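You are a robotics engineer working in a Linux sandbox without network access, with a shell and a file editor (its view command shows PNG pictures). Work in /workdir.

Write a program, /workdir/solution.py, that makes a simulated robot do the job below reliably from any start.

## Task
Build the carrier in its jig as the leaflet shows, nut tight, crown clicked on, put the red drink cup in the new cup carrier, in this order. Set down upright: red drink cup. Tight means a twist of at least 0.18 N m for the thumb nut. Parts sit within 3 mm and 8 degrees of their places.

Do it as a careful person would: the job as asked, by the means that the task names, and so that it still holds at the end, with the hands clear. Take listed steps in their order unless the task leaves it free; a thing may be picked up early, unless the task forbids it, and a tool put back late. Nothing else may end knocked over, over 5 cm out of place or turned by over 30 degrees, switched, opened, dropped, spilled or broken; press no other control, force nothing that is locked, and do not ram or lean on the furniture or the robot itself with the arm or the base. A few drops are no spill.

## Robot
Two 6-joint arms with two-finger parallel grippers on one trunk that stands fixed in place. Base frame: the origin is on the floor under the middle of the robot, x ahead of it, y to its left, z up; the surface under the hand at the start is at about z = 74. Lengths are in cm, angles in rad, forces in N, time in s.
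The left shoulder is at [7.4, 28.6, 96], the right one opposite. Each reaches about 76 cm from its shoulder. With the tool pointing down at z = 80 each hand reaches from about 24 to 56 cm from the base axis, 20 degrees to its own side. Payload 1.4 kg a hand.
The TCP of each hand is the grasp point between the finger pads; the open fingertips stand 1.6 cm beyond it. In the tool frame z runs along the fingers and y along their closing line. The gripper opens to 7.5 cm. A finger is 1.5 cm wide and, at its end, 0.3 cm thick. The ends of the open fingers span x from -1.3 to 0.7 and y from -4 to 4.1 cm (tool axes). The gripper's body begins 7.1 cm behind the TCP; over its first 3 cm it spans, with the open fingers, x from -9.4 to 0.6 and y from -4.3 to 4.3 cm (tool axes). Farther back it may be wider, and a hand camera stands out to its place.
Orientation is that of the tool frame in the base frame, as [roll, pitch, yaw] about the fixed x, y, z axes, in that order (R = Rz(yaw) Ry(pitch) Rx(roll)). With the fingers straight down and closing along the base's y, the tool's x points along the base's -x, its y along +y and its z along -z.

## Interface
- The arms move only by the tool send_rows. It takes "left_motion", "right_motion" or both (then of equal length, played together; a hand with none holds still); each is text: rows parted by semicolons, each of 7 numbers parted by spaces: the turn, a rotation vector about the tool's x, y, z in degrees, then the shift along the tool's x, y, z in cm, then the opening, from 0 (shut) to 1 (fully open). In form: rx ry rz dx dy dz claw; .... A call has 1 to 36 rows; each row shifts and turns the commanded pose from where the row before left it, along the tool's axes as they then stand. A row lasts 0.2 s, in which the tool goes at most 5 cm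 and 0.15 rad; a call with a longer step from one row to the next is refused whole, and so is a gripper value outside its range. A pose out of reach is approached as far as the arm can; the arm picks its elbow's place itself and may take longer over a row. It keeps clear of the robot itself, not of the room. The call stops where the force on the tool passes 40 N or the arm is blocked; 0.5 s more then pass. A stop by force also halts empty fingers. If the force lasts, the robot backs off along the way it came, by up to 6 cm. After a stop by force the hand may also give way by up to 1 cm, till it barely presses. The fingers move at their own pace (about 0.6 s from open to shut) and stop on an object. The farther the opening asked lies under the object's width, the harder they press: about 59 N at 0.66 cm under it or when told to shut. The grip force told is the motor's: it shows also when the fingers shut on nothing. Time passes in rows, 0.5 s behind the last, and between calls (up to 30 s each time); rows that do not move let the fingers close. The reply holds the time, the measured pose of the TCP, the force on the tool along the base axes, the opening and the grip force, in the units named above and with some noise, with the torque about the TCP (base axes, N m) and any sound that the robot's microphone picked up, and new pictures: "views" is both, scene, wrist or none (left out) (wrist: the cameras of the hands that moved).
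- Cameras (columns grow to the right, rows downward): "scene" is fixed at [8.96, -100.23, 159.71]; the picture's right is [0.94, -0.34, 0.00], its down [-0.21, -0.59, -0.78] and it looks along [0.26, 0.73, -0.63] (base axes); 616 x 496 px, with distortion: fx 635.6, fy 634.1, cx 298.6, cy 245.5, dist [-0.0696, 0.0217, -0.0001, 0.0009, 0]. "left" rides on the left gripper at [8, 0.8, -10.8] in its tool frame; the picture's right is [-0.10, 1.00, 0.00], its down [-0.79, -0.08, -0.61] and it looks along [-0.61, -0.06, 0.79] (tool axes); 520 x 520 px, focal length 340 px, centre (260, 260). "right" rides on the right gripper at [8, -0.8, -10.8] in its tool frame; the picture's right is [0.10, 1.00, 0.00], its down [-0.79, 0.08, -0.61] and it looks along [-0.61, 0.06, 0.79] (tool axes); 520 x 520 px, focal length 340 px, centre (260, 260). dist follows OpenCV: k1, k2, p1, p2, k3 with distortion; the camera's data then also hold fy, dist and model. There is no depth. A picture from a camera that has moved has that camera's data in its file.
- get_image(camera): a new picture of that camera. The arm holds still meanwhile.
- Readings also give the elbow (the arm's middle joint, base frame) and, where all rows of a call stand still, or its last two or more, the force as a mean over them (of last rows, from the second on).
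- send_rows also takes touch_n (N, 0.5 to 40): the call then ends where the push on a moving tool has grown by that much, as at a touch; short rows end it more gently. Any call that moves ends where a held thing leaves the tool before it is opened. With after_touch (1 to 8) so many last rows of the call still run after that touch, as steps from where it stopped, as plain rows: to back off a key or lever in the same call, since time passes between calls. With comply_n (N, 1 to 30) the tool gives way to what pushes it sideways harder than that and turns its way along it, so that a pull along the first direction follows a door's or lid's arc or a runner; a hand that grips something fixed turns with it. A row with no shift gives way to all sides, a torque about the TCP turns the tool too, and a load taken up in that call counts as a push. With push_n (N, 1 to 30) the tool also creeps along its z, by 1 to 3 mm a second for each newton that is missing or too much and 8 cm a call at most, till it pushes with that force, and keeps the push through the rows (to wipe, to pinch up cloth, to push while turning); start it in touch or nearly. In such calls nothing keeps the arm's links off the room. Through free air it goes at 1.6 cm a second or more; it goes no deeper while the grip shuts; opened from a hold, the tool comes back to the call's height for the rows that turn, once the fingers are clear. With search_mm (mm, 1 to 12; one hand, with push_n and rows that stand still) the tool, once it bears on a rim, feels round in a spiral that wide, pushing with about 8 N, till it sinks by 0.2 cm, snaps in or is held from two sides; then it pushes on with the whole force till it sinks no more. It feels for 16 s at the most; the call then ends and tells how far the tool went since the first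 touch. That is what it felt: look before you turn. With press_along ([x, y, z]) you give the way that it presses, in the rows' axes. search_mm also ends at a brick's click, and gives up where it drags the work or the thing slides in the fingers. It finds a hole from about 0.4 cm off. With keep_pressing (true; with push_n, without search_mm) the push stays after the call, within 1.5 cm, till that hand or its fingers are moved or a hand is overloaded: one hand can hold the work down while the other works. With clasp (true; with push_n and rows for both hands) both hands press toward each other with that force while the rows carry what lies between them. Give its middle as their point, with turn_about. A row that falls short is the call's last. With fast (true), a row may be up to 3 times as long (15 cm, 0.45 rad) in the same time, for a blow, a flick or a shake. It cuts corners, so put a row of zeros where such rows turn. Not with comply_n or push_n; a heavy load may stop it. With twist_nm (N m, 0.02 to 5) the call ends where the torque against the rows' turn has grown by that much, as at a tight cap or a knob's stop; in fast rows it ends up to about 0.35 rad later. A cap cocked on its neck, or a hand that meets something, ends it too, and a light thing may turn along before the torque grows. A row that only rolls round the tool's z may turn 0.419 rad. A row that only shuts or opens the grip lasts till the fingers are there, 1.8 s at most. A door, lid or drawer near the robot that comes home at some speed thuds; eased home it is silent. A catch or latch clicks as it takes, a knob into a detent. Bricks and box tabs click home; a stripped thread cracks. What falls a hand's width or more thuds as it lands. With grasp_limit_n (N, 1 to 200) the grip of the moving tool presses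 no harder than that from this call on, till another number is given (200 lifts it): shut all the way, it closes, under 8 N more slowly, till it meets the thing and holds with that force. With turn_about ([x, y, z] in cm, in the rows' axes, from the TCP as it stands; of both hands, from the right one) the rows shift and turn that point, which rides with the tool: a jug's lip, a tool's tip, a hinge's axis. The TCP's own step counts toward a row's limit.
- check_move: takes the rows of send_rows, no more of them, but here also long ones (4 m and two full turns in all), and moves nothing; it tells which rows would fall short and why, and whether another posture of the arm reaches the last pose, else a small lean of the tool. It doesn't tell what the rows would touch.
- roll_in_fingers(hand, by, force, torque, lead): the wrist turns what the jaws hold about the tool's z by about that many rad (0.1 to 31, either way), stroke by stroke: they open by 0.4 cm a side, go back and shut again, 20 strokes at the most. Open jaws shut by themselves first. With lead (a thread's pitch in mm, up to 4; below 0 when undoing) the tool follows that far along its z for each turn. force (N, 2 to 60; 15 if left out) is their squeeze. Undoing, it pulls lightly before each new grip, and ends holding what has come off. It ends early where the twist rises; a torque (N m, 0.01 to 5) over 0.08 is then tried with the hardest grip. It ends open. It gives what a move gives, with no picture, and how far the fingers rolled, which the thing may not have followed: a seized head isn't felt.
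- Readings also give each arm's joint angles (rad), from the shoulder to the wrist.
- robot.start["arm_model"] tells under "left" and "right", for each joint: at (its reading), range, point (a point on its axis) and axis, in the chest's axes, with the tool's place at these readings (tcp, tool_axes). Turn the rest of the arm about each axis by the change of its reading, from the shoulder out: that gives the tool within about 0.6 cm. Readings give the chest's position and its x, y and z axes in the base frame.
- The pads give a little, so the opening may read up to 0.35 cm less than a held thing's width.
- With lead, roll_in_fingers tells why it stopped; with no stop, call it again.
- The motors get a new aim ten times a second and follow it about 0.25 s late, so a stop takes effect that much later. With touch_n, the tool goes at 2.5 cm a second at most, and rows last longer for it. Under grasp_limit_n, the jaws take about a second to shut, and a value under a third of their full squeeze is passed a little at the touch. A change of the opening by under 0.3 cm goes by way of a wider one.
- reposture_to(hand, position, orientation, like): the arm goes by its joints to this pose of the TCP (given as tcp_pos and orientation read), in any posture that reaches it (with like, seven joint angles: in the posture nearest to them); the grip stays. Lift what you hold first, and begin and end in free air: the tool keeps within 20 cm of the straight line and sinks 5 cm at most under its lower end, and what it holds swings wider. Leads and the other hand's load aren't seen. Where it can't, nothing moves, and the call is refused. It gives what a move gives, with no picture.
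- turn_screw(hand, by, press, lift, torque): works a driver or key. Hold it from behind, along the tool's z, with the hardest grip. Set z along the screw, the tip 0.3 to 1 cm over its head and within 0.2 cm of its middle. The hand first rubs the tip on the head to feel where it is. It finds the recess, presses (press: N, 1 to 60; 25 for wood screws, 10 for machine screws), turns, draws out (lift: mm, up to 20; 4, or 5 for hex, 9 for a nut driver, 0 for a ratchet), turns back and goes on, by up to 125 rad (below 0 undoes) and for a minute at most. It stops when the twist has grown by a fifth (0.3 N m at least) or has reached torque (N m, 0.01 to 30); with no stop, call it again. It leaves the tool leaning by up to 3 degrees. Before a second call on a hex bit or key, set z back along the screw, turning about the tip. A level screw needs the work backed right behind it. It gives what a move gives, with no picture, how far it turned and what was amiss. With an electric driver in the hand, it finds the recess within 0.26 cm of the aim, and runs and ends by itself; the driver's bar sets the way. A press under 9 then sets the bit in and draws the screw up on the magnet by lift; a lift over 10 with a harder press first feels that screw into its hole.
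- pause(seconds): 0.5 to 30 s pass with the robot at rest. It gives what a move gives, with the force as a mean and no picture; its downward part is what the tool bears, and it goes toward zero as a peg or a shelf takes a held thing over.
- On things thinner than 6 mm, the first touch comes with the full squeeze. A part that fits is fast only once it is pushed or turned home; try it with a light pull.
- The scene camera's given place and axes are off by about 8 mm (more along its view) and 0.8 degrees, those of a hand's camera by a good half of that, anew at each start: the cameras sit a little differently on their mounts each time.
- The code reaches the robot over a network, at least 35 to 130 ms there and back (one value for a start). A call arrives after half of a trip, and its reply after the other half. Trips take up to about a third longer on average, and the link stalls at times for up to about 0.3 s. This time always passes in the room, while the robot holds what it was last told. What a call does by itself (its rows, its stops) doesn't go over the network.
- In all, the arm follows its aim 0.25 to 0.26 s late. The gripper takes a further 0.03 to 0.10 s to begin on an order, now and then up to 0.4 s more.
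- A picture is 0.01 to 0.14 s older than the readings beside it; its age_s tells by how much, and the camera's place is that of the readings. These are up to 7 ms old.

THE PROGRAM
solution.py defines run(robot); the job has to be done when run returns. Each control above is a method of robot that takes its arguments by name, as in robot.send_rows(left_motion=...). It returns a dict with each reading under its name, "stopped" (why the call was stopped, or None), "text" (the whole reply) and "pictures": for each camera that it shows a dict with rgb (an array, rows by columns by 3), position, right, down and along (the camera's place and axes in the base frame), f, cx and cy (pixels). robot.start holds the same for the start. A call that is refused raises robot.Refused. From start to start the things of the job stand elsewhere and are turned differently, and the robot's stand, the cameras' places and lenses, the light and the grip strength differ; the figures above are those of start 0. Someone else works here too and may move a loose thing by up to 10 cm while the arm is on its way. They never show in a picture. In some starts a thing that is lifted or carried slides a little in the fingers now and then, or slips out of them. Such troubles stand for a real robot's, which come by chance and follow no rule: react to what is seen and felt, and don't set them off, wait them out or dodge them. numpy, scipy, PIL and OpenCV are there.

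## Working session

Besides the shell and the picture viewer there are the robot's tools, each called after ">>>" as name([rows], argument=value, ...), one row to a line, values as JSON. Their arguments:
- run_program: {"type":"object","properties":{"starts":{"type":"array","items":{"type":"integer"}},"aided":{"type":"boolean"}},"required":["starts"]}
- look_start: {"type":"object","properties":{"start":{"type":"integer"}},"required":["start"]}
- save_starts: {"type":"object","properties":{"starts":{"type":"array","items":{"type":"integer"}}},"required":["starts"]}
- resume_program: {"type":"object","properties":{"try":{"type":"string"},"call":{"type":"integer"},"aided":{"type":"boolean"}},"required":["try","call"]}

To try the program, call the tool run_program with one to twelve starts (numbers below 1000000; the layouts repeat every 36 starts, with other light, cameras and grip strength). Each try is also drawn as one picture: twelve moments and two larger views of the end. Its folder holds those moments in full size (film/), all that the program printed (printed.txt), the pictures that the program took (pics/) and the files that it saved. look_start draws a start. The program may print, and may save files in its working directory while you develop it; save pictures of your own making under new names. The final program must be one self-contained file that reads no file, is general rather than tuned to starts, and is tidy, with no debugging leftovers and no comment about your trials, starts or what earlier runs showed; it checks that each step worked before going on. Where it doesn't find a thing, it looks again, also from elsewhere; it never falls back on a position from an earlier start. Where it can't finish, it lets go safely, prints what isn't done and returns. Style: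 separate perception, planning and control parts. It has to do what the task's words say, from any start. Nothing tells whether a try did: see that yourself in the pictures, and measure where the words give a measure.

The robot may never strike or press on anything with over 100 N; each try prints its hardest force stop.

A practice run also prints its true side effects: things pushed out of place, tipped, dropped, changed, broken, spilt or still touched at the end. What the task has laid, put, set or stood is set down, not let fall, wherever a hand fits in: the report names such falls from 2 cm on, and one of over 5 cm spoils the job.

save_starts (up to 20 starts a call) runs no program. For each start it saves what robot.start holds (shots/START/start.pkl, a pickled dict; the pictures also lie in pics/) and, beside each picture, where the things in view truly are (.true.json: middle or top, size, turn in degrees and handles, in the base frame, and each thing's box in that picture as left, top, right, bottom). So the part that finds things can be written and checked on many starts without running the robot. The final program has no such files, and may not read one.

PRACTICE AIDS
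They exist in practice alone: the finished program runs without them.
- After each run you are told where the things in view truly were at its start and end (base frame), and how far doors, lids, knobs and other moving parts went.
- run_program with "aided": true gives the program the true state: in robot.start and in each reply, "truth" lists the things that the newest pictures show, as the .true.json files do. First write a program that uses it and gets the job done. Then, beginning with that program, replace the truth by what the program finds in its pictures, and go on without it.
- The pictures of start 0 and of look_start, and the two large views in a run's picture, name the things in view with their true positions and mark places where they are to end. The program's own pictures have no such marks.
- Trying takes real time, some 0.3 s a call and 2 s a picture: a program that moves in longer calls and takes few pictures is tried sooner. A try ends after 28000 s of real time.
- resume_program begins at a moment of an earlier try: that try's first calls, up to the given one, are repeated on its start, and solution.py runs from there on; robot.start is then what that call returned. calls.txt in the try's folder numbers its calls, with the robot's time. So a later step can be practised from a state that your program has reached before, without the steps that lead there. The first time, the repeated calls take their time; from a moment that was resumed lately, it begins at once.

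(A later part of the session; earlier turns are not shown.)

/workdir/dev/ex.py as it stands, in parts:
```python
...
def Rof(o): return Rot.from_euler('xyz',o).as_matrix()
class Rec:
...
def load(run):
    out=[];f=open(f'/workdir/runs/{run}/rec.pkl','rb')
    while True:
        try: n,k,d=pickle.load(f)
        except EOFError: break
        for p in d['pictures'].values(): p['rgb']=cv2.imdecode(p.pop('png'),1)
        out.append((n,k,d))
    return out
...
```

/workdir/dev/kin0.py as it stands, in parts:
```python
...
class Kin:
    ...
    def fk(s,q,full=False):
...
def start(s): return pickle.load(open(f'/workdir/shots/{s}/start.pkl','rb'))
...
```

View /workdir/dev/m1.png

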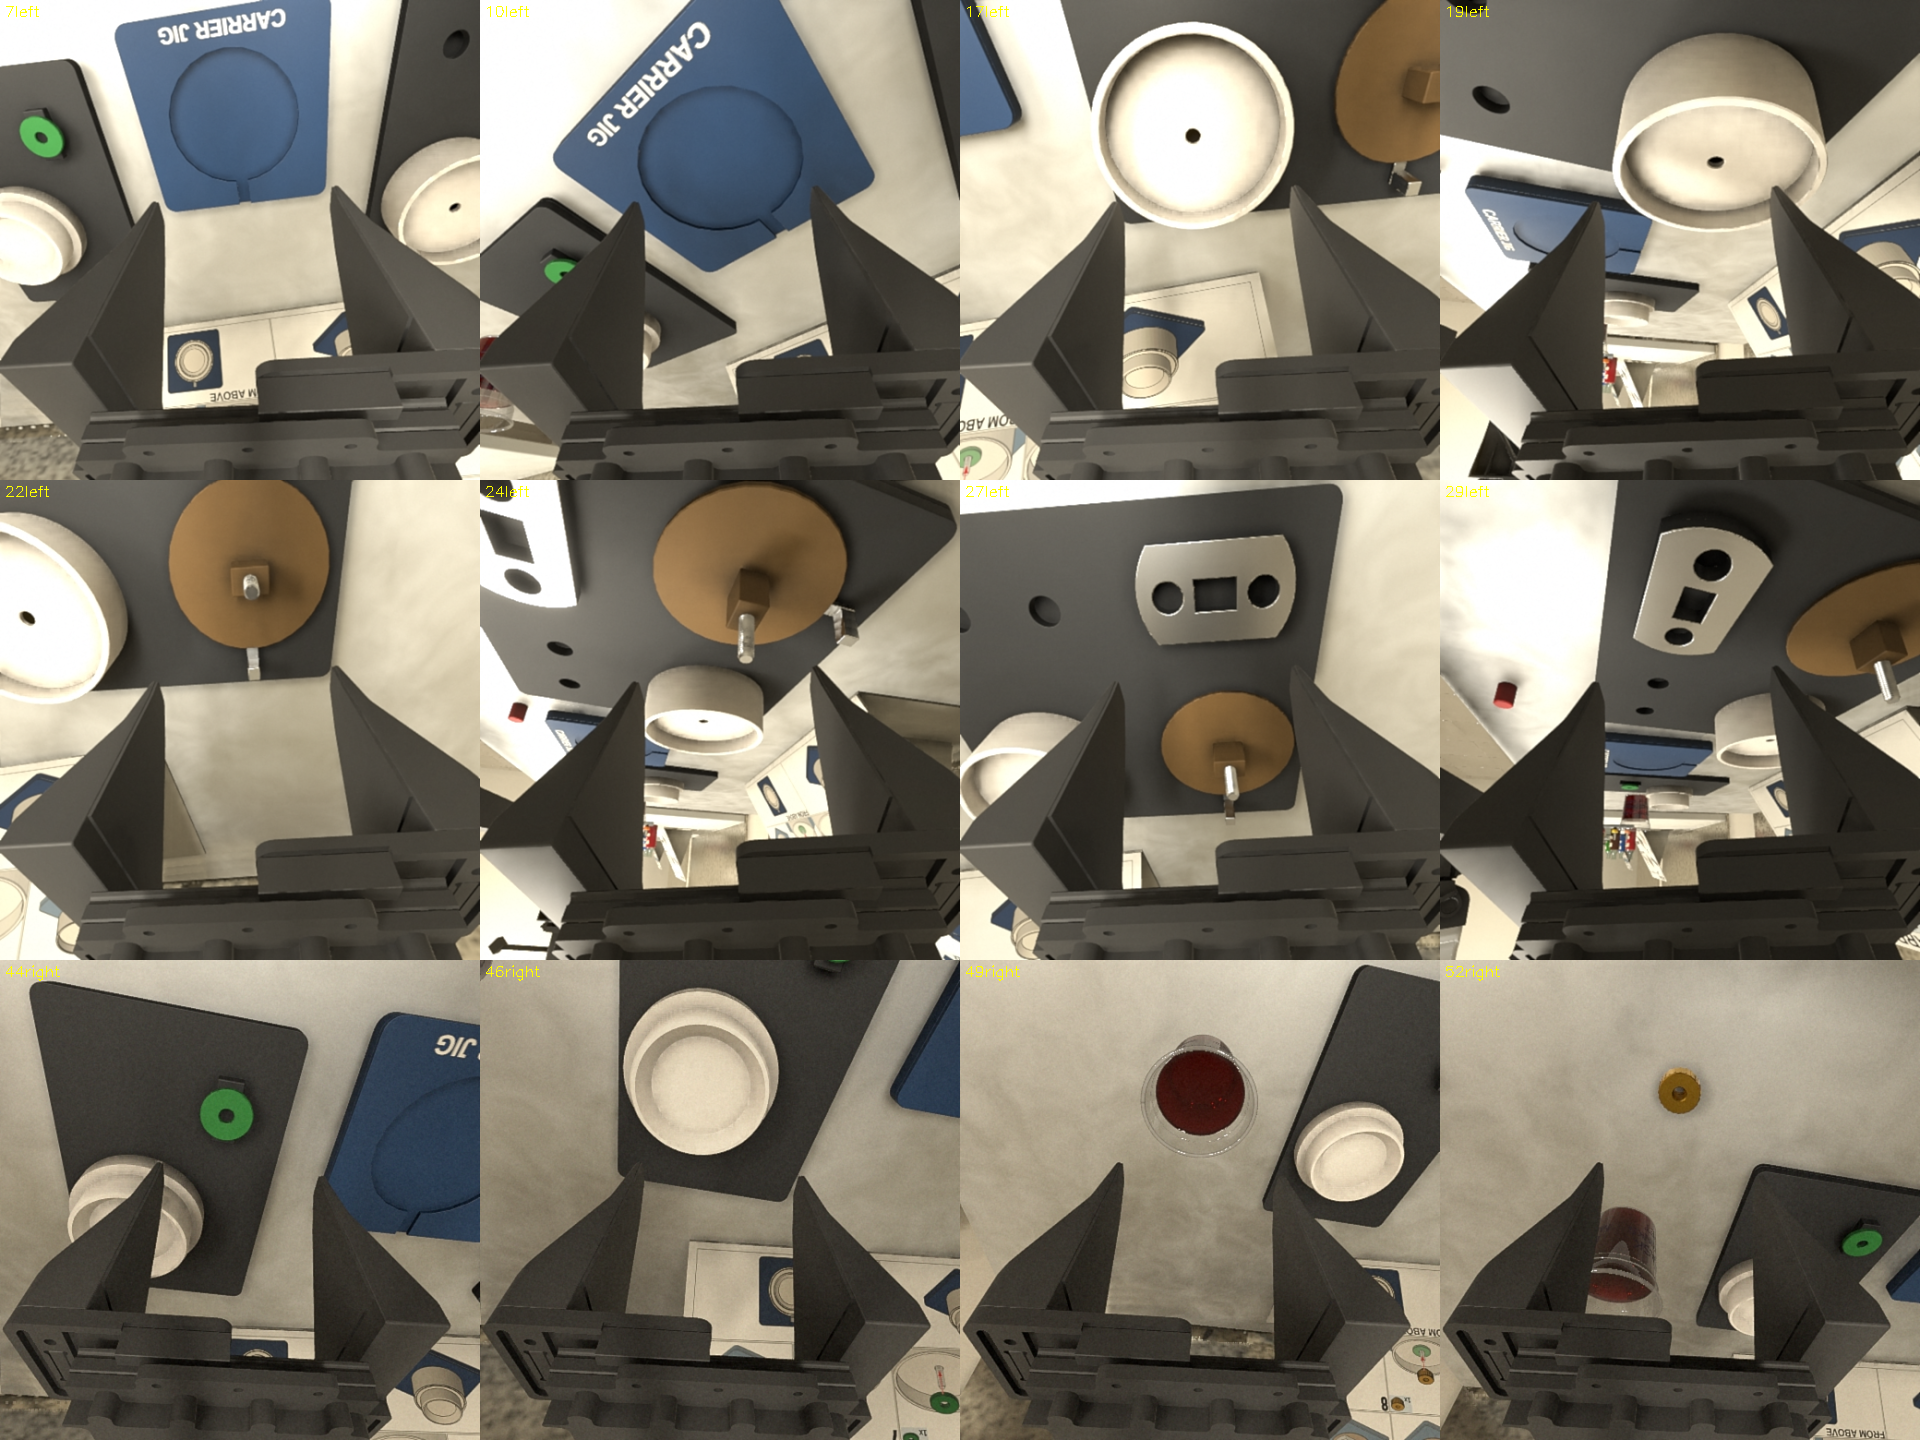

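```bash
cd /workdir/dev; python3 - <<'E'
from ex import *
np.set_printoptions(precision=4,suppress=True,linewidth=150)
for s in (0,5):
  print(start(s)['arm_model']['left'] if s==0 else '')
  for h in ('left','right'):
    k=Kin(start(s),h)
    p,R,A,P=k.fk(np.array([0,0,np.pi/2,np.pi/2,np.pi/2,0]),True)
    print(h,p,R.ravel()); print(np.c_[A,P,k.lim])
L=load('005_start0')
print(L[8][2]['text'])
E
```

```text
{'at': [0.77161, 0.28815, 0.0, 1.5776, 1.25576, 1.55177, 0.75939], 'range': [[-2.58309, 3.01942], [-1.53589, 2.05949], [0.0, 0.0], [0.03491, 3.05433], [-1.53589, 1.53589], [0.03491, 3.10669], [-2.05949, 2.05949]], 'point': [[6.0, 30.0, -4.09], [7.43, 28.6, 0.0], [7.43, 28.6, 0.0], [12.81, 23.37, 25.31], [30.86, 5.81, 23.93], [33.8, 2.95, 16.61], [30.98, 5.61, 13.0]], 'axis': [[0.0, 0.0, -1.0], [0.6973, 0.7168, 0.0], [0.0, 0.0, 0.0], [0.6973, 0.7168, 0.0], [0.6973, 0.7168, 0.0], [0.7166, -0.6971, 0.0201], [-0.0012, 0.0276, 0.9996]], 'slides': [False, False, False, False, False, False, False], 'tcp': [26.59, 5.3, -0.1], 'tool_axes': [[-0.9999, 0.0124, -0.0016], [0.0124, 0.9995, -0.0276], [0.0012, -0.0276, -0.9996]]}
left [ 28.0989  29.991  104.3675] [-1.     -0.      0.0001 -0.      1.      0.0001 -0.0001  0.0001 -1.    ]
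[[  0.       0.      -1.       6.      29.99    91.91    -2.5831   3.0194]
 [ -0.       1.       0.       8.0012  29.9836  96.      -1.5359   2.0595]
 [ -0.       1.      -0.       8.0025  29.9862 122.3987   0.0349   3.0543]
 [ -0.       1.       0.      32.4986  29.9855 128.3988  -1.5359   1.5359]
 [  1.       0.       0.      36.4524  29.9855 120.9979   0.0349   3.1067]
 [ -0.      -0.0001   1.      32.5045  29.993  117.4659  -2.0595   2.0595]]
right [ 28.098  -30.0159 104.3732] [-1.     -0.0001 -0.0001 -0.0001  1.     -0.      0.0001 -0.     -1.    ]
[[  0.       0.       1.       6.     -30.01    91.91    -2.5831   3.0194]
 [  0.       1.       0.       7.999  -30.0029  96.      -1.5359   2.0595]
 [  0.       1.       0.       8.0004 -30.0037 122.4034   0.0349   3.0543]
 [  0.       1.       0.      32.5035 -30.0036 128.401   -1.5359   1.5359]
 [ -1.       0.       0.0002  36.4517 -30.0102 120.9998   0.0349   3.1067]
 [ -0.0001  -0.      -1.      32.5046 -30.0083 117.4698  -2.0595   2.0595]]

left [ 28.0968  29.9954 104.3757] [-1.     -0.     -0.0001 -0.      1.     -0.0001  0.0001 -0.0001 -1.    ]
[[  0.       0.      -1.       6.      29.99    91.92    -2.5831   3.0194]
 [ -0.0001   1.       0.       7.9969  29.9848  96.01    -1.5359   2.0595]
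 [ -0.0001   1.       0.       8.0075  29.986  122.4085   0.0349   3.0543]
 [ -0.0001   1.      -0.      32.5026  29.9956 128.4061  -1.5359   1.5359]
 [  1.       0.0001  -0.0001  36.4571  29.99   121.0092   0.0349   3.1067]
 [  0.0001   0.0001   1.      32.5015  29.9891 117.4816  -2.0595   2.0595]]
right [ 28.098  -30.0156 104.3756] [-1.     -0.0001  0.0001 -0.0001  1.     -0.     -0.0001 -0.     -1.    ]
[[  0.       0.       1.       6.     -30.01    91.92    -2.5831   3.0194]
 [  0.       1.       0.       8.0039 -30.0074  96.01    -1.5359   2.0595]
 [  0.       1.      -0.       7.9939 -30.01   122.4099   0.0349   3.0543]
 [  0.       1.      -0.      32.498  -30.0102 128.4131  -1.5359   1.5359]
 [ -1.      -0.      -0.0001  36.446  -30.0088 121.0136   0.0349   3.1067]
 [  0.0001  -0.      -1.      32.4997 -30.0101 117.4813  -2.0595   2.0595]]
clock: 17.8
left_tcp_pos: [40.23, -1.02, 86.41]
left_orientation: [-3.126, 0.009, 2.644]
left_force: [-0.9, 1.2, 0.9]
left_torque: [-0.02, 0.06, 0.03]
left_width: 7.52
left_grip_force: 0.2
left_joint angles: [0.71, 1.058, 0.0, 0.691, 1.379, 1.557, 0.213]
left_elbow: [24.9, 13.71, 109.0]
right_tcp_pos: [28.55, -41.84, 95.71]
right_orientation: [3.129, 0.0, 3.129]
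right_force: [1.3, 0.2, 0.4]
right_torque: [0.02, -0.03, -0.07]
right_width: 7.52
right_grip_force: 0.1
right_joint angles: [-0.422, 0.094, 0.0, 1.817, 1.236, 1.56, -0.41]
right_elbow: [10.09, -31.8, 122.3]
left joints allow a turn about the tool's z of: [2.269, -1.92]
chest position: [0.0, -0.01, 96.0]
chest axes: [[1.0, 0.0, 0.0], [0.0, 1.0, 0.0], [0.0, 0.0, 1.0]]
```

```bash
mkdir -p /workdir/src; cd /workdir/src
cat > 10_geometry.py <<'E'
import itertools
from dataclasses import dataclass, field

import cv2
import numpy as np
from scipy.spatial.transform import Rotation

# ======================================================================================
# Geometry (cm, rad; a pose is a 4 x 4 matrix)
# ======================================================================================

HANDS = ("left", "right")
X, Y, Z = np.eye(3)
DEG = np.pi / 180
DOWN = np.diag([-1.0, 1.0, -1.0])


def skew(v):
    return np.array([[0, -v[2], v[1]], [v[2], 0, -v[0]], [-v[1], v[0], 0]])


def rot(v):
    """Rotation matrix of a rotation vector."""
    angle = np.sqrt(v[0] * v[0] + v[1] * v[1] + v[2] * v[2])
    if angle < 1e-12:
        return np.eye(3)
    k = skew(np.asarray(v) / angle)
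    return np.eye(3) + np.sin(angle) * k + (1 - np.cos(angle)) * k @ k


def rotvec(matrix):
    return Rotation.from_matrix(matrix[..., :3, :3]).as_rotvec()


def pose(position=(0, 0, 0), turn=None):
    result = np.eye(4)
    result[:3, 3] = position
    if turn is not None:
        result[:3, :3] = turn
    return result


def inverse(t):
    return pose(-t[:3, :3].T @ t[:3, 3], t[:3, :3].T)


def apply(t, points):
    return np.asarray(points) @ t[:3, :3].T + t[:3, 3]


def shifted(t, shift):
    return pose(t[:3, 3] + shift, t[:3, :3])


def nudged(t, twist):
    """The pose turned about its own origin by twist[:3] and shifted by twist[3:]."""
    return pose(t[:3, 3] + twist[3:], rot(twist[:3]) @ t[:3, :3])


def twist_between(a, b):
    return np.r_[rotvec(b[:3, :3] @ a[:3, :3].T), b[:3, 3] - a[:3, 3]]


def unit(v):
    return v / np.maximum(np.linalg.norm(v, axis=-1, keepdims=True), 1e-9)


def heading(t):
    return np.arctan2(t[1, 0], t[0, 0])


def lean(t):
    """Angle between a pose's z and the vertical."""
    return np.arccos(np.clip(t[2, 2], -1, 1))


def wrap(angle, period=2 * np.pi):
    return (angle + period / 2) % period - period / 2


def gap(a, b):
    """Level distance between two poses."""
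    return np.hypot(*(a[:2, 3] - b[:2, 3]))


def pointing(yaw, pitch=0.0):
    """Tool axes: fingers down, swung toward the heading yaw by pitch."""
    return rot(yaw * Z) @ rot(-pitch * Y) @ DOWN


class Kinematics:
    """One arm: a turntable, three parallel hinges, then the wrist's yaw and roll."""

    JOINTS = [0, 1, 3, 4, 5, 6]
    SQUARE = np.array([0, 0, np.pi / 2, np.pi / 2, np.pi / 2, 0])

    def __init__(self, start, hand):
        model, chest = start["arm_model"][hand], np.array(start["chest position"])
        self.zero = np.array(model["at"])[self.JOINTS]
        self.low, self.high = np.array(model["range"])[self.JOINTS].T
        self.points = np.array(model["point"])[self.JOINTS] + chest
        self.axes = unit(np.array(model["axis"])[self.JOINTS])
        axes = Rotation.from_matrix(np.array(model["tool_axes"]).T).as_matrix()
        self.tool = pose(model["tcp"] + chest, axes)
        tool, axes, points = self.chain(self.SQUARE)
        self.base = points[0] * [1, 1, 0]
        self.signs = np.sign([axes[0, 2], 1, 1, 1, axes[4, 0], axes[5, 2]])
        wrist = np.array([points[5, 0], points[5, 1], points[4, 2]])
        self.wrist = apply(inverse(tool), wrist)
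        plane = lambda v: v[0] + 1j * v[2]
        self.shoulder = plane(points[1] - self.base)
        self.upper, self.fore = plane(points[2] - points[1]), plane(points[3] - points[2])
        self.neck = plane(wrist - points[3])

    def chain(self, q):
        """The tool's pose, and the direction and a point of each joint's axis."""
        turn, shift, axes, points = np.eye(3), np.zeros(3), [], []
        for axis, point, angle in zip(self.axes, self.points, q - self.zero):
            axes.append(turn @ axis)
            points.append(turn @ point + shift)
            step = rot(axis * angle)
            shift, turn = shift + turn @ (point - step @ point), turn @ step
        return pose(shift, turn) @ self.tool, np.array(axes), np.array(points)

    def forward(self, q):
        return self.chain(q)[0]

    def jacobian(self, q, point=None):
        """Turn and shift (of the TCP, or of a point that rides with it) per joint angle."""
        tool, axes, points = self.chain(q)
        point = tool[:3, 3] if point is None else point
        return np.vstack([axes.T, np.cross(axes, point - points).T])

    def solve(self, poses):
        """Joint angles for one pose or a stack of them; nan where it is too far."""
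        turn = poses[..., :3, :3]
        wrist = poses[..., :3, 3] + turn @ self.wrist - self.base
        swing = np.arctan2(wrist[..., 1], wrist[..., 0])
        cos, sin = np.cos(swing)[..., None], np.sin(swing)[..., None]
        turn = turn @ DOWN
        ahead, across = cos * turn[..., 0, :] + sin * turn[..., 1, :], cos * turn[..., 1, :] - sin * turn[..., 0, :]
        pitch = np.arctan2(ahead[..., 2], turn[..., 2, 2])
        yaw = -np.arcsin(np.clip(across[..., 2], -1, 1))
        roll = np.arctan2(across[..., 0], across[..., 1])
        span = np.hypot(wrist[..., 0], wrist[..., 1]) + 1j * wrist[..., 2]
        span = span - self.shoulder - self.neck * np.exp(-1j * pitch)
        a, b = abs(self.upper), abs(self.fore)
        with np.errstate(invalid="ignore"):
            bend = np.arccos((abs(span) ** 2 - a * a - b * b) / (2 * a * b))
        elbow = bend + np.angle(self.fore / self.upper)
        shoulder = -np.angle(span / (self.upper + self.fore * np.exp(-1j * elbow)))
        angles = np.stack([swing, shoulder, elbow, pitch - shoulder - elbow, yaw, roll], -1)
        return self.SQUARE + angles * self.signs

    def room(self, q):
        """Angle left to the nearest joint limit; a stretched elbow counts as a limit."""
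        low = np.maximum(self.low, [-1.7, -1.0, 0.36, -9, 0.6, -9])
        high = np.minimum(self.high, [1.7, 9, 2.7, 9, 2.54, 9])
        return np.nan_to_num(np.minimum(q - low, high - q).min(-1), nan=-1.0)
E
cd /workdir; python3 - <<'E'
import sys; sys.path.insert(0,'dev')
import kin0
exec(open('src/10_geometry.py').read())
np.set_printoptions(precision=4,suppress=True)
for h in HANDS:
    K=Kinematics(kin0.start(3),h)
    rng=np.random.default_rng(0);E=[]
    for i in range(300):
        q=np.array([.3,.6,1.3,.9,1.57,0])+rng.uniform(-.6,.6,6)
        T=K.forward(q);q2=K.solve(T);E.append(q2-q)
    print(np.abs(E).max(0), np.angle(K.fore/K.upper))
    print(K.solve(np.array([T,T])),K.room(K.solve(np.array([T,shifted(T,[50,0,0])]))))
E
```

```text
[0.     0.0001 0.0002 0.0002 0.     0.0001] -1.3309600722494797
[[-0.0141  0.1448  1.6372  0.5738  1.1795  0.0851]
 [-0.0141  0.1448  1.6372  0.5738  1.1795  0.0851]] [ 0.5795 -1.    ]
[0.     0.0001 0.0003 0.0003 0.0001 0.0001] -1.3305537370291607
[[-0.0141  0.1447  1.6373  0.5736  1.1795  0.0851]
 [-0.0141  0.1447  1.6373  0.5736  1.1795  0.0851]] [ 0.5795 -1.    ]<string>:151: RuntimeWarning: invalid value encountered in divide
```

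```bash
cd /workdir; python3 - <<'E'
s=open('src/10_geometry.py').read()
s=s.replace("""            bend = np.arccos((abs(span) ** 2 - a * a - b * b) / (2 * a * b))
        elbow = bend + np.angle(self.fore / self.upper)
        shoulder = -np.angle(span / (self.upper + self.fore * np.exp(-1j * elbow)))
""","""            bend = np.arccos((abs(span) ** 2 - a * a - b * b) / (2 * a * b))
            elbow = bend + np.angle(self.fore / self.upper)
            shoulder = -np.angle(span / (self.upper + self.fore * np.exp(-1j * elbow)))
""")
open('src/10_geometry.py','w').write(s)
E
cat > solution.py <<'E'
import sys; sys.path.insert(0,'/workdir/dev')
from ex import Rec,Rof
exec(open('/workdir/src/10_geometry.py').read())
np.set_printoptions(precision=2,suppress=True,linewidth=170)
class A:
    def __init__(s,r,h):
        s.r=r;s.h=h;s.K=Kinematics(r.start,h);s.c=s.K.zero.copy();s.g=1;s.q=s.c.copy()
    def rows(s,qs):
        T=s.K.forward(s.c);out=[]
        for q in qs:
            N=s.K.forward(q);D=inverse(T)@N;T=N
            out.append(' '.join('%.5f'%v for v in [*rotvec(D)/DEG,*D[:3,3],s.g]))
        return ';'.join(out)
    def send(s,qs,tag='',**k):
        r=s.r.send_rows(**{s.h+'_motion':s.rows(qs)},**k);s.c=qs[-1].copy();return s.rd(r,tag)
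    def rd(s,r,tag):
        q0=s.q;s.q=s.K.solve(pose(r[s.h+'_tcp_pos'],Rof(r[s.h+'_orientation'])));s.qr=np.array(r[s.h+'_joint angles'])[s.K.JOINTS];s.q=s.qr
        tau=s.K.jacobian(s.q).T@np.r_[r[s.h+'_torque'],np.array(r[s.h+'_force'])/100]
        print(f"{tag:8s} t{r['clock']:.1f} q-c",(s.q-s.c)/DEG,'moved',(s.q-q0)/DEG,'tau',tau,'z',r[s.h+'_tcp_pos'][2],'F',r[s.h+'_force'],r['stopped'] or '')
        return r
    def go(s,q,tag='go',n=None,hold=1,**k):
        tw=twist_between(s.K.forward(s.c),s.K.forward(q))
        n=n or int(max(np.linalg.norm(tw[:3])/.1,np.linalg.norm(tw[3:])/3))+1
        return s.send([s.c+(q-s.c)*(i+1)/n for i in range(n)]+[q]*hold,tag,**k)
def run(robot):
    robot=Rec(robot);a=A(robot,'left');K=a.K
    a.rd(robot.start,'start')
    q=K.solve(pose([45,20,90],pointing(-.2,.25)))
    a.go(q)
    for t in (1,3,8): a.rd(robot.pause(seconds=t),'pause')
    for sg in (1,-1):
        for i in range(12): a.go(a.c+sg*DEG*np.array([.15,.5,.5,.4,.3,.3]),f'ramp{sg}',hold=0)
    a.rd(robot.pause(seconds=3),'pause')
    for st in (.1,.1,.2,.05,.05,1,.1,.1): a.go(a.c-st*DEG,f's{st}',hold=0)
    a.g=0
    a.go(K.solve(pose([30,5,90],pointing(-.8,0))))
    a.go(K.solve(pose([30,5,80],pointing(-.8,0))))
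    for z in (78,77,76,75,74,73,72,71,73,75,77,80): a.go(K.solve(pose([30,5,z],pointing(-.8,0))),f'z{z}',hold=2)
    r=a.go(K.solve(pose([30,5,72],pointing(-.8,0))),'touch',n=12,touch_n=5);print(r['text'])
    r=a.send([a.c]*3,'zero');print(r['text'])
    print(robot.check_move(left_motion='0 0 0 0 0 90 0')['text'])
    r=a.send([a.c]*5,'push',push_n=10);print(r['text'])
    r=a.send([a.c]*3,'zero')
    r=a.send([a.c]*5,'search',push_n=10,search_mm=4);print(r['text'])
    r=a.send([a.c]*3,'zero')
    r=a.go(K.solve(pose([30,5,78],pointing(-.8,0))),'up')
    T=pose([30,5,86],pointing(-.8,0))
    r=robot.reposture_to(hand='left',position=list(T[:3,3]),orientation=list(Rotation.from_matrix(T[:3,:3]).as_euler('xyz')));a.c=K.solve(T);a.rd(r,'repost');print(r['text'])
    r=a.send([a.c]*3,'zero')
    for g in (1,.5,.45,.4,.39,.2,.1,.05,0):
        a.g=g;r=a.send([a.c],f'g{g}');print(r['left_width'],r['left_grip_force'])
E
```

```text
(no output)
```

>>> run_program(starts=[5], aided=true)

```text
start 5: the program ran to its end; ended at 100 s after 70 calls; force stops 0; side effects: none; picture: runs/006_start5/film.png
truly, at the start (base frame, cm): carrier jig middle [49.5, 5.0, 74.8], turned -90.0 degrees; carrier sole middle [55.2, 36.1, 77.7], turned -91.0 degrees; ballast weight middle [42.9, 35.7, 75.7], turned -91.0 degrees; sensor magnet middle [30.9, 37.3, 75.0], turned -141.0 degrees; sensor magnet middle [33.5, 17.9, 75.0], turned -136.0 degrees; carrier shell middle [55.5, 22.3, 77.2], turned -91.0 degrees; washer middle [44.0, -9.3, 76.2], turned -99.0 degrees; thumb nut middle [32.0, -11.5, 74.8], turned -47.0 degrees; carrier crown middle [61.7, -17.2, 77.0], turned 141.0 degrees; red drink cup middle [49.0, -33.1, 78.1], turned 155.0 degrees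; new cup carrier top [61.7, -17.2, 77.8], turned 141.0 degrees; crown parts board middle [50.4, -13.9, 75.0], turned -99.0 degrees; sole parts board middle [50.3, 29.1, 74.6], turned -91.0 degrees
truly, at the end (base frame, cm): carrier jig middle [49.5, 5.0, 74.8], turned -90.0 degrees; carrier sole middle [55.2, 36.1, 77.7], turned -91.0 degrees; ballast weight middle [42.9, 35.7, 75.7], turned -91.0 degrees; sensor magnet middle [30.9, 37.3, 75.0], turned -141.0 degrees; sensor magnet middle [33.5, 17.9, 75.0], turned -136.0 degrees; carrier shell middle [55.5, 22.3, 77.2], turned -91.0 degrees; washer middle [44.0, -9.3, 76.2], turned -99.0 degrees; thumb nut middle [32.0, -11.5, 74.8], turned -47.0 degrees; carrier crown middle [61.7, -17.2, 77.0], turned 141.0 degrees; red drink cup middle [49.0, -33.1, 78.1], turned 155.0 degrees; new cup carrier top [61.7, -17.2, 77.8], turned 141.0 degrees; crown parts board middle [50.4, -13.9, 75.0], turned -99.0 degrees; sole parts board middle [50.3, 29.1, 74.6], turned -91.0 degrees
moved [ 0.23 -6.88 -6.3  10.6   0.    0.  ] tau [ 0.19 -0.16 -0.32 -0.25 -0.13  0.03] z 85.11 F [0.1, -0.9, 0.0] 
clock: 90.1
left_tcp_pos: [30.54, 4.37, 85.11]
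left_orientation: [-3.136, 0.033, 2.335]
left_force: [0.1, -0.9, 0.0]
left_torque: [-0.08, -0.03, 0.01]
left_width: 0.0
left_grip_force: 45.4
left_joint angles: [0.805, 0.543, 0.0, 1.648, 0.918, 1.566, -0.002]
left_elbow: [16.8, 18.69, 118.59]
right_tcp_pos: [28.77, -16.79, 100.8]
right_orientation: [3.115, 0.002, -3.131]
right_force: [0.0, 0.1, 0.3]
right_torque: [0.0, -0.01, 0.01]
right_width: 7.49
right_grip_force: 0.1
right_joint angles: [0.442, 0.106, 0.0, 1.6, 1.421, 1.548, 0.431]
right_elbow: [10.4, -27.9, 122.21]
chest position: [-0.0, -0.01, 96.01]
chest axes: [[1.0, 0.0, 0.0001], [0.0, 1.0, 0.0], [-0.0001, 0.0, 1.0]]
zero     t91.2 q-c [-0.13  0.64  0.89 -1.22 -0.27 -0.41] moved [-0.11  0.    0.    2.18  0.    0.  ] tau [-0.03  0.24  0.75  0.48 -0.03 -0.04] z 85.29 F [-1.5, 1.8, -0.2] 
g1       t92.4 q-c [-0.13  0.53  0.77 -1.22 -0.27 -0.41] moved [ 0.   -0.11 -0.11  0.    0.    0.  ] tau [ 0.28  0.31  0.16 -0.12 -0.14  0.02] z 85.31 F [-0.6, -0.5, -1.2] 
7.49 0.0
g0.5     t93.5 q-c [-0.01  0.53  0.77 -1.22 -0.22 -0.41] moved [0.11 0.   0.   0.   0.06 0.  ] tau [ 0.06  0.49  0.24 -0.13 -0.02 -0.06] z 85.32 F [0.1, -0.1, -1.6] 
3.8 0.1
g0.45    t94.3 q-c [-0.13  0.53  0.77 -0.99 -0.27 -0.41] moved [-0.11  0.    0.    0.23 -0.06  0.  ] tau [ 0.03  0.49  0.68  0.25 -0.04 -0.02] z 85.33 F [-1.1, 1.1, -1.2] 
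3.41 0.0
g0.4     t95.6 q-c [-0.13  0.53  0.77 -0.99 -0.27 -0.41] moved [0. 0. 0. 0. 0. 0.] tau [ 0.06  0.37  0.26 -0.01 -0.03 -0.03] z 85.35 F [-0.2, 0.1, -1.1] 
2.99 0.1
g0.39    t96.3 q-c [-0.13  0.53  0.77 -0.99 -0.27 -0.41] moved [0. 0. 0. 0. 0. 0.] tau [ 0.07  0.4   0.28 -0.02 -0.01 -0.04] z 85.36 F [-0.2, 0.1, -1.2] 
2.99 0.1
g0.2     t97.3 q-c [-0.13  0.53  0.77 -0.99 -0.27 -0.41] moved [0. 0. 0. 0. 0. 0.] tau [-0.12  0.15 -0.27 -0.39  0.06 -0.05] z 85.36 F [1.2, -0.6, -1.0] 
1.51 0.1
g0.1     t98.2 q-c [-0.13  0.53  0.77 -0.99 -0.27 -0.41] moved [0. 0. 0. 0. 0. 0.] tau [-0.11  0.39  0.49  0.16  0.01 -0.02] z 85.36 F [-0.5, 1.0, -1.0] 
0.81 0.1
g0.05    t99.2 q-c [-0.13  0.53  0.77 -0.99 -0.27 -0.41] moved [0. 0. 0. 0. 0. 0.] tau [-0.11  0.16  0.11 -0.01  0.01 -0.03] z 85.37 F [0.2, 0.3, -0.5] 
0.31 0.0
g0       t100.5 q-c [-0.13  0.53  0.66 -0.99 -0.27 -0.41] moved [ 0.    0.   -0.11  0.    0.    0.  ] tau [-0.19  0.24  0.19  0.01  0.08 -0.06] z 85.38 F [0.3, 0.6, -0.7] 
0.0 44.7
```

```bash
cd /workdir; grep -v -E '^(left_|right_|chest|clock)' runs/006_start5/printed.txt | head -75
```

```text
start    t0.0 q-c [ 0.    0.03  0.04  0.    0.01 -0.03] moved [ 0.    0.03  0.04  0.    0.01 -0.03] tau [ 0.31 -0.13 -0.22 -0.15 -0.14  0.01] z 95.79 F [0.9, -0.4, 0.3] 
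go       t3.3 q-c [-0.04 -1.18 -0.85  1.64 -0.59 -0.93] moved [ 48.24   2.01   7.1  -22.23  -0.29  34.89] tau [-0.05 -0.33  0.16  0.39  0.02 -0.01] z 91.13 F [-1.4, 0.5, 1.2] 
pause    t4.8 q-c [-0.04 -1.18 -0.85  1.64 -0.59 -0.81] moved [0.   0.   0.   0.   0.   0.11] tau [-0.1  -0.19 -0.07  0.1   0.03 -0.02] z 91.09 F [-0.1, 0.3, 0.7] 
pause    t8.4 q-c [-0.04 -1.07 -0.74  1.64 -0.59 -0.81] moved [0.   0.11 0.11 0.   0.   0.  ] tau [ 0.27 -0.34 -0.15  0.12 -0.16 -0.  ] z 91.05 F [-0.4, -0.5, 1.1] 
pause    t16.9 q-c [-0.04 -1.01 -0.68  1.58 -0.59 -0.81] moved [ 0.    0.06  0.06 -0.06  0.    0.  ] tau [ 0.36 -0.05  0.01  0.08 -0.19  0.03] z 90.94 F [-0.3, -0.8, 0.3] 
ramp1    t17.7 q-c [-0.02 -1.51 -0.26  1.06 -0.72 -0.83] moved [ 0.17  0.    0.92 -0.11  0.17  0.29] tau [ 0.34 -0.33 -0.3  -0.04 -0.17 -0.01] z 90.49 F [0.2, -0.8, 1.0] 
ramp1    t18.4 q-c [-0.17 -1.49 -0.53  0.43 -1.02 -0.9 ] moved [ 0.    0.52  0.23 -0.23  0.    0.23] tau [ 0.02 -0.16 -0.22 -0.07 -0.03 -0.02] z 90.11 F [0.5, -0.1, 0.5] 
ramp1    t19.2 q-c [-0.32 -1.19 -0.63  0.03 -0.81 -0.74] moved [0.   0.8  0.4  0.   0.52 0.46] tau [-0.27 -0.07 -0.07 -0.01  0.1  -0.09] z 89.43 F [0.3, 0.8, 0.2] 
ramp1    t19.9 q-c [-0.47 -1.58 -0.56 -0.37 -0.99 -1.04] moved [0.   0.11 0.57 0.   0.11 0.  ] tau [-0.24 -0.63 -0.43 -0.01  0.1  -0.07] z 89.06 F [0.2, 0.7, 1.7] 
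ramp1    t20.7 q-c [-0.51 -1.62 -0.43 -0.77 -1.12 -0.94] moved [0.11 0.46 0.63 0.   0.17 0.4 ] tau [-0.1  -0.15 -0.05  0.03  0.03 -0.05] z 88.46 F [-0.1, 0.4, 0.4] 
ramp1    t21.4 q-c [-0.37 -1.49 -0.76 -1.05 -0.85 -0.89] moved [0.29 0.63 0.17 0.11 0.57 0.34] tau [-0.22  0.08  0.11  0.01  0.07 -0.05] z 87.98 F [-0.1, 0.7, -0.3] 
ramp1    t22.2 q-c [-0.41 -1.47 -0.74 -1.45 -0.8  -0.74] moved [0.11 0.52 0.52 0.   0.34 0.46] tau [-0.07 -0.58 -0.07  0.25 -0.01 -0.09] z 87.49 F [-1.1, 0.7, 1.7] 
ramp1    t22.9 q-c [-0.39 -1.28 -0.84 -1.16 -0.82 -0.69] moved [0.17 0.69 0.4  0.69 0.29 0.34] tau [-0.22 -0.13  0.03  0.06  0.06 -0.06] z 86.92 F [-0.3, 0.8, 0.3] 
ramp1    t23.7 q-c [-0.42 -1.5  -0.48 -1.45 -0.94 -0.71] moved [0.11 0.29 0.86 0.11 0.17 0.29] tau [-0.24 -0.26  0.03  0.13  0.09 -0.09] z 86.45 F [-0.6, 1.0, 0.7] 
ramp1    t24.4 q-c [-0.57 -1.48 -0.64 -1.56 -1.01 -0.83] moved [0.   0.52 0.34 0.29 0.23 0.17] tau [-0.08 -0.42 -0.33 -0.08  0.02 -0.06] z 86.0 F [0.3, 0.3, 1.0] 
ramp1    t25.2 q-c [-0.2  -1.47 -0.68 -1.56 -0.8  -0.5 ] moved [0.52 0.52 0.46 0.4  0.52 0.63] tau [-0.28 -0.39 -0.06  0.15  0.09 -0.06] z 85.53 F [-0.5, 1.0, 1.2] 
ramp1    t25.9 q-c [-0.35 -1.39 -0.78 -1.45 -0.81 -0.75] moved [0.   0.57 0.4  0.52 0.29 0.06] tau [-0.11 -0.33  0.01  0.19  0.03 -0.05] z 85.07 F [-0.7, 0.6, 1.1] 
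ramp-1   t26.7 q-c [-0.2  -0.89 -0.28 -1.05 -0.51 -0.45] moved [0. 0. 0. 0. 0. 0.] tau [-0.32 -0.19  0.11  0.19  0.12 -0.07] z 85.09 F [-0.6, 1.2, 0.7] 
ramp-1   t27.4 q-c [-0.17 -0.51  0.22 -0.65 -0.21 -0.15] moved [-0.11 -0.11  0.    0.    0.    0.  ] tau [-0.4   0.35  0.66  0.39  0.21 -0.05] z 85.11 F [-1.3, 1.5, -0.5] 
ramp-1   t28.2 q-c [-0.13 -0.01  0.72 -0.25 -0.03  0.1 ] moved [-0.11  0.    0.    0.   -0.11 -0.06] tau [-0.1  -0.01  0.07  0.06  0.05 -0.04] z 85.14 F [-0.2, 0.4, 0.1] 
ramp-1   t28.9 q-c [-0.04  0.43  0.94  0.04  0.27  0.4 ] moved [-0.06 -0.06 -0.29 -0.11  0.    0.  ] tau [ 0.2   0.86  0.97  0.34 -0.09  0.02] z 85.25 F [-1.8, -0.1, -2.0] 
ramp-1   t29.7 q-c [0.11 0.93 1.04 0.38 0.57 0.7 ] moved [ 0.    0.   -0.4  -0.06  0.    0.  ] tau [0.01 0.53 0.48 0.12 0.02 0.04] z 85.47 F [-0.6, 0.0, -1.3] 
ramp-1   t30.6 q-c [0.14 1.32 0.96 0.78 0.76 0.59] moved [-0.11 -0.11 -0.57  0.   -0.11 -0.4 ] tau [ 0.2   0.51  0.54  0.18 -0.11  0.06] z 85.7 F [-1.0, -0.4, -1.2] 
ramp-1   t31.4 q-c [0.29 1.82 1.23 1.18 1.   0.89] moved [ 0.    0.   -0.23  0.   -0.06  0.  ] tau [-0.05  0.43  0.08 -0.19  0.05  0.02] z 85.78 F [0.7, -0.1, -1.4] 
ramp-1   t32.1 q-c [0.33 2.03 1.22 1.47 0.79 0.68] moved [-0.11 -0.29 -0.52 -0.11 -0.52 -0.52] tau [ 0.06  0.5   0.19 -0.13  0.05  0.02] z 86.14 F [0.4, -0.3, -1.5] 
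ramp-1   t32.9 q-c [0.48 1.79 1.32 1.24 0.86 0.86] moved [ 0.   -0.74 -0.4  -0.63 -0.23 -0.11] tau [ 0.35  0.13 -0.1  -0.14 -0.16  0.08] z 86.7 F [0.5, -1.2, -0.4] 
ramp-1   t33.6 q-c [0.63 1.89 1.13 1.58 1.1  1.11] moved [ 0.   -0.4  -0.69 -0.06 -0.06 -0.06] tau [-0.1   0.45  0.21 -0.05  0.08  0.02] z 87.19 F [0.4, 0.1, -1.2] 
ramp-1   t34.4 q-c [0.61 1.7  1.57 1.24 1.05 0.89] moved [-0.17 -0.69 -0.06 -0.74 -0.34 -0.52] tau [ 0.09  0.31  0.19  0.03 -0.05  0.07] z 87.67 F [0.0, -0.4, -0.7] 
ramp-1   t35.1 q-c [0.53 1.8  1.44 1.35 0.9  0.91] moved [-0.23 -0.4  -0.63 -0.29 -0.46 -0.29] tau [ 0.53  0.48  0.24 -0.02 -0.16  0.08] z 88.23 F [0.0, -1.5, -1.2] 
pause    t38.7 q-c [0.41 1.63 1.33 1.18 0.9  0.91] moved [-0.11 -0.17 -0.11 -0.17  0.    0.  ] tau [-0.05  0.39  0.3   0.07  0.07  0.05] z 88.37 F [-0.1, 0.0, -0.9] 
s0.1     t39.6 q-c [0.51 1.61 0.97 1.28 1.   1.01] moved [ 0.   -0.11 -0.46  0.    0.    0.  ] tau [-0.3   0.73  0.52  0.08  0.18 -0.01] z 88.59 F [0.1, 0.7, -1.8] 
s0.1     t40.4 q-c [0.44 1.71 1.07 1.38 0.75 0.88] moved [-0.17  0.    0.    0.   -0.34 -0.23] tau [ 0.18  0.47  0.39  0.13 -0.06  0.06] z 88.61 F [-0.3, -0.5, -1.0] 
s0.2     t41.1 q-c [0.53 1.91 1.15 1.35 0.95 0.96] moved [-0.11  0.   -0.11 -0.23  0.   -0.11] tau [ 0.14  0.97  0.72  0.12 -0.07  0.06] z 88.69 F [-0.3, -0.4, -2.4] 
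s0.05    t41.9 q-c [0.58 1.96 0.98 1.28 1.   1.01] moved [ 0.    0.   -0.23 -0.11  0.    0.  ] tau [ 0.48  0.35  0.22  0.03 -0.19  0.09] z 88.76 F [-0.2, -1.3, -0.8] 
s0.05    t42.7 q-c [0.51 1.9  1.03 1.28 1.05 1.  ] moved [-0.11 -0.11  0.   -0.06  0.   -0.06] tau [ 0.07  0.53  0.06 -0.23  0.02  0.05] z 88.77 F [1.1, -0.6, -1.5] 
s1       t43.4 q-c [0.42 1.52 1.62 1.24 1.19 0.86] moved [-1.09 -1.38 -0.4  -1.03 -0.86 -1.15] tau [ 0.11  0.59  0.22 -0.11 -0.05  0.08] z 89.95 F [0.7, -0.6, -1.5] 
s0.1     t44.2 q-c [0.52 1.62 1.27 1.17 1.06 0.67] moved [ 0.    0.   -0.46 -0.17 -0.23 -0.29] tau [-0.13  0.38  0.45  0.25  0.06  0.06] z 90.18 F [-0.6, 0.3, -0.7] 
s0.1     t44.9 q-c [0.62 1.61 1.02 1.04 1.11 0.77] moved [ 0.   -0.11 -0.34 -0.23 -0.06  0.  ] tau [ 0.36  0.54  0.31  0.   -0.14  0.07] z 90.4 F [0.1, -1.0, -1.3] 
go       t47.3 q-c [-0.13 -0.37 -0.95 -1.23 -0.27  0.51] moved [32.72  0.92 -1.26 13.52 -0.4  -1.09] tau [ 0.1  -0.45 -0.67 -0.38 -0.06  0.06] z 90.49 F [0.7, -1.3, 0.9] 
go       t48.8 q-c [-0.13 -1.1  -0.9   1.68 -0.27  0.39] moved [  0.     7.51  11.46 -16.73   0.    -0.11] tau [-0.07 -0.35 -0.4  -0.12  0.03  0.04] z 81.02 F [0.6, -0.5, 0.8] 
z78      t50.0 q-c [-0.01 -0.82 -0.97  1.52 -0.22  0.51] moved [ 0.11  2.69  1.15 -3.78  0.06  0.11] tau [ 0.11 -0.29 -0.19  0.06 -0.1   0.06] z 78.91 F [-0.1, -0.5, 1.0] 
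z77      t51.1 q-c [-0.01 -1.13 -0.98  1.5  -0.22  0.51] moved [ 0.    0.97  0.46 -1.78  0.    0.  ] tau [ 0.14 -0.54 -0.5  -0.07 -0.05 -0.  ] z 77.99 F [0.4, -0.9, 1.4] 
z76      t52.3 q-c [ 0.05 -1.15 -0.86  1.4  -0.22  0.51] moved [ 0.06  1.32  0.52 -1.83  0.    0.  ] tau [ 0.13 -0.45 -0.05  0.24 -0.08  0.07] z 76.99 F [-0.7, 0.0, 1.8] 
z75      t53.5 q-c [ 0.05 -1.04 -1.05  1.48 -0.22  0.51] moved [ 0.    1.49  0.11 -1.6   0.    0.  ] tau [ 0.2  -0.44 -0.19  0.12 -0.17  0.05] z 75.97 F [-0.4, -0.5, 1.5] 
z74      t54.6 q-c [ 0.05 -1.96 -1.09  2.28 -0.22  0.62] moved [ 0.    0.52  0.17 -0.86  0.    0.11] tau [ 0.15 -3.45 -1.71  0.3  -0.11  0.04] z 75.56 F [-0.2, -0.5, 10.1] 
z73      t55.8 q-c [ 0.05 -3.33 -1.22  3.77 -0.22  0.62] moved [ 0.    0.11  0.   -0.11  0.    0.  ] tau [ 0.44 -3.6  -1.56  0.55 -0.29  0.1 ] z 75.48 F [-1.2, -0.7, 11.1] 
z72      t56.9 q-c [ 0.05 -4.68 -1.15  5.23 -0.22  0.62] moved [ 0.    0.17  0.11 -0.11  0.    0.  ] tau [-0.25 -5.46 -1.79  1.29  0.05  0.03] z 75.4 F [-1.3, 2.2, 17.9] 
z71      t58.1 q-c [ 0.05 -5.96 -1.4   6.87 -0.22  0.62] moved [ 0.    0.29 -0.29  0.11  0.    0.  ] tau [ 0.05 -6.98 -2.17  1.73 -0.04  0.02] z 75.29 F [-2.6, 2.5, 23.0] 
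z73      t59.2 q-c [ 0.05 -3.16 -1.39  4.06 -0.22  0.51] moved [ 0.   -0.29  0.    0.29  0.   -0.11] tau [ 0.15 -4.64 -2.18  0.51 -0.09  0.02] z 75.47 F [-0.3, -0.3, 13.8] 
z75      t60.4 q-c [-0.01 -0.41 -1.16  1.08 -0.22  0.51] moved [-0.06 -0.17 -0.11  0.29  0.    0.  ] tau [ 0.14 -2.44 -2.04 -0.5  -0.08  0.03] z 75.63 F [1.7, -2.4, 5.5] 
z77      t61.5 q-c [-0.01  1.97 -0.58 -1.25 -0.22  0.51] moved [ 0.   -0.34 -0.11  1.09  0.    0.  ] tau [-0.02 -0.33 -1.   -0.73 -0.02  0.06] z 75.93 F [1.8, -2.0, -0.8] 
z80      t62.9 q-c [ 0.05  1.76  0.93 -1.3  -0.22  0.51] moved [ 0.06 -3.9  -0.17  5.33  0.    0.  ] tau [ 0.12  0.65  0.32 -0.16 -0.1   0.05] z 78.62 F [-0.4, -0.2, -2.2] 
touch    t66.1 q-c [ 0.05 -4.85 -1.67  6.43 -0.22  0.51] moved [ 0.    4.24  0.17 -5.9   0.    0.  ] tau [ 0.34 -0.88 -0.56 -0.04 -0.14  0.04] z 75.68 F [-0.4, -1.0, 2.3] stopped in row 10 (left hand): the force on the tool changed by as much as was asked; the commanded pose now lies on the row's line, as far along as the tool got
left joints allow a turn about the tool's z of: [2.094, -2.094]
stopped in row 10 (left hand): the force on the tool changed by as much as was asked; the commanded pose now lies on the row's line, as far along as the tool got
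zero     t67.3 q-c [ 0.05 -4.85 -1.67  6.43 -0.22  0.51] moved [0. 0. 0. 0. 0. 0.] tau [ 0.16 -0.46 -0.14  0.11 -0.07  0.01] z 75.69 F [-0.5, -0.1, 1.5] 
left joints allow a turn about the tool's z of: [2.094, -2.094]
left hand would fall short: row 1 (row 1: joint 2 at its end (1 is at the shoulder); short by 53.1 cm and 0.0 rad; no clear posture reaches the last pose from here)
push     t68.9 q-c [ 0.05 -4.68 -1.55  6.03 -0.22  0.51] moved [ 0.    0.17  0.11 -0.4   0.    0.  ] tau [-0.24 -2.16 -0.43  0.81  0.08  0.  ] z 75.52 F [-0.8, 1.7, 7.8] 
left joints allow a turn about the tool's z of: [2.094, -2.094]
zero     t70.0 q-c [ 0.05 -4.68 -1.55  6.03 -0.22  0.51] moved [0. 0. 0. 0. 0. 0.] tau [-0.45 -2.38 -0.51  0.79  0.19 -0.03] z 75.52 F [-0.5, 2.3, 8.3] 
search   t86.8 q-c [-0.13 -5.6  -0.06  4.31 -0.27 -0.3 ] moved [-0.17 -0.92  1.49 -1.72 -0.06 -0.8 ] tau [ 0.41 -3.   -1.14  0.54 -0.15  0.02] z 75.53 F [-1.5, 0.0, 9.5] 
left joints allow a turn about the tool's z of: [2.094, -2.094]
the left tool went since the first touch: [-0.01, 0.03, -0.01]
zero     t87.9 q-c [-0.13 -5.6  -0.06  4.31 -0.27 -0.3 ] moved [0. 0. 0. 0. 0. 0.] tau [ 0.58 -3.07 -0.87  0.81 -0.26  0.07] z 75.53 F [-2.6, 0.3, 10.3] 
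up       t89.3 q-c [-0.24 -0.64  0.24  1.12 -0.27 -0.41] moved [-0.11 -3.5  -1.26  6.82  0.   -0.11] tau [ 0.39  0.55  0.33 -0.09 -0.21  0.07] z 78.39 F [-1.1, -0.6, -1.8] 
repost   t90.1 q-c [-0.01  0.64  0.89 -3.4  -0.27 -0.41] moved [ 0.23 -6.88 -6.3  10.6   0.    0.  ] tau [ 0.19 -0.16 -0.32 -0.25 -0.13  0.03] z 85.11 F [0.1, -0.9, 0.0] 
zero     t91.2 q-c [-0.13  0.64  0.89 -1.22 -0.27 -0.41] moved [-0.11  0.    0.    2.18  0.    0.  ] tau [-0.03  0.24  0.75  0.48 -0.03 -0.04] z 85.29 F [-1.5, 1.8, -0.2] 
g1       t92.4 q-c [-0.13  0.53  0.77 -1.22 -0.27 -0.41] moved [ 0.   -0.11 -0.11  0.    0.    0.  ] tau [ 0.28  0.31  0.16 -0.12 -0.14  0.02] z 85.31 F [-0.6, -0.5, -1.2] 
7.49 0.0
g0.5     t93.5 q-c [-0.01  0.53  0.77 -1.22 -0.22 -0.41] moved [0.11 0.   0.   0.   0.06 0.  ] tau [ 0.06  0.49  0.24 -0.13 -0.02 -0.06] z 85.32 F [0.1, -0.1, -1.6] 
3.8 0.1
g0.45    t94.3 q-c [-0.13  0.53  0.77 -0.99 -0.27 -0.41] moved [-0.11  0.    0.    0.23 -0.06  0.  ] tau [ 0.03  0.49  0.68  0.25 -0.04 -0.02] z 85.33 F [-1.1, 1.1, -1.2] 
3.41 0.0
g0.4     t95.6 q-c [-0.13  0.53  0.77 -0.99 -0.27 -0.41] moved [0. 0. 0. 0. 0. 0.] tau [ 0.06  0.37  0.26 -0.01 -0.03 -0.03] z 85.35 F [-0.2, 0.1, -1.1] 
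```

```bash
cd /workdir; cp solution.py dev/exp_control.py; python3 - <<'E'
s=open('solution.py').read()
s=s[:s.index('def run(robot)')]+'''def run(robot):
    robot=Rec(robot)
    for h,sg in (('left',1),('right',-1)):
        a=A(robot,h)
        a.go(a.K.solve(pose([27,sg*36,100],pointing(0,.1))))
        setattr(robot,h,a)
    for h,sg in (('left',1),('right',-1)):
        a=getattr(robot,h)
        for x,y,yaw,pitch,g in ((27,32,0,4,1),(28,6,-25,4,.6),(44,8,-20,14,1),(44,33,5,14,.3),(60,36,8,25,1),(59,12,-15,25,1)):
            R=pointing(sg*yaw*DEG,pitch*DEG);d=R@[-np.sin(13*DEG),0,np.cos(13*DEG)]
            T=pose(np.array([x,sg*y,75])-39*d-R@[8,sg*.8,-10.8],R);q=a.K.solve(T);print(T[:3,3],a.K.room(q));a.g=g
            a.go(q,hold=2,views='wrist')
        a.go(a.K.solve(pose([24,sg*44,100],pointing(sg*.6,.1))))
'''
open('solution.py','w').write(s)
E
```

```text
(no output)
```

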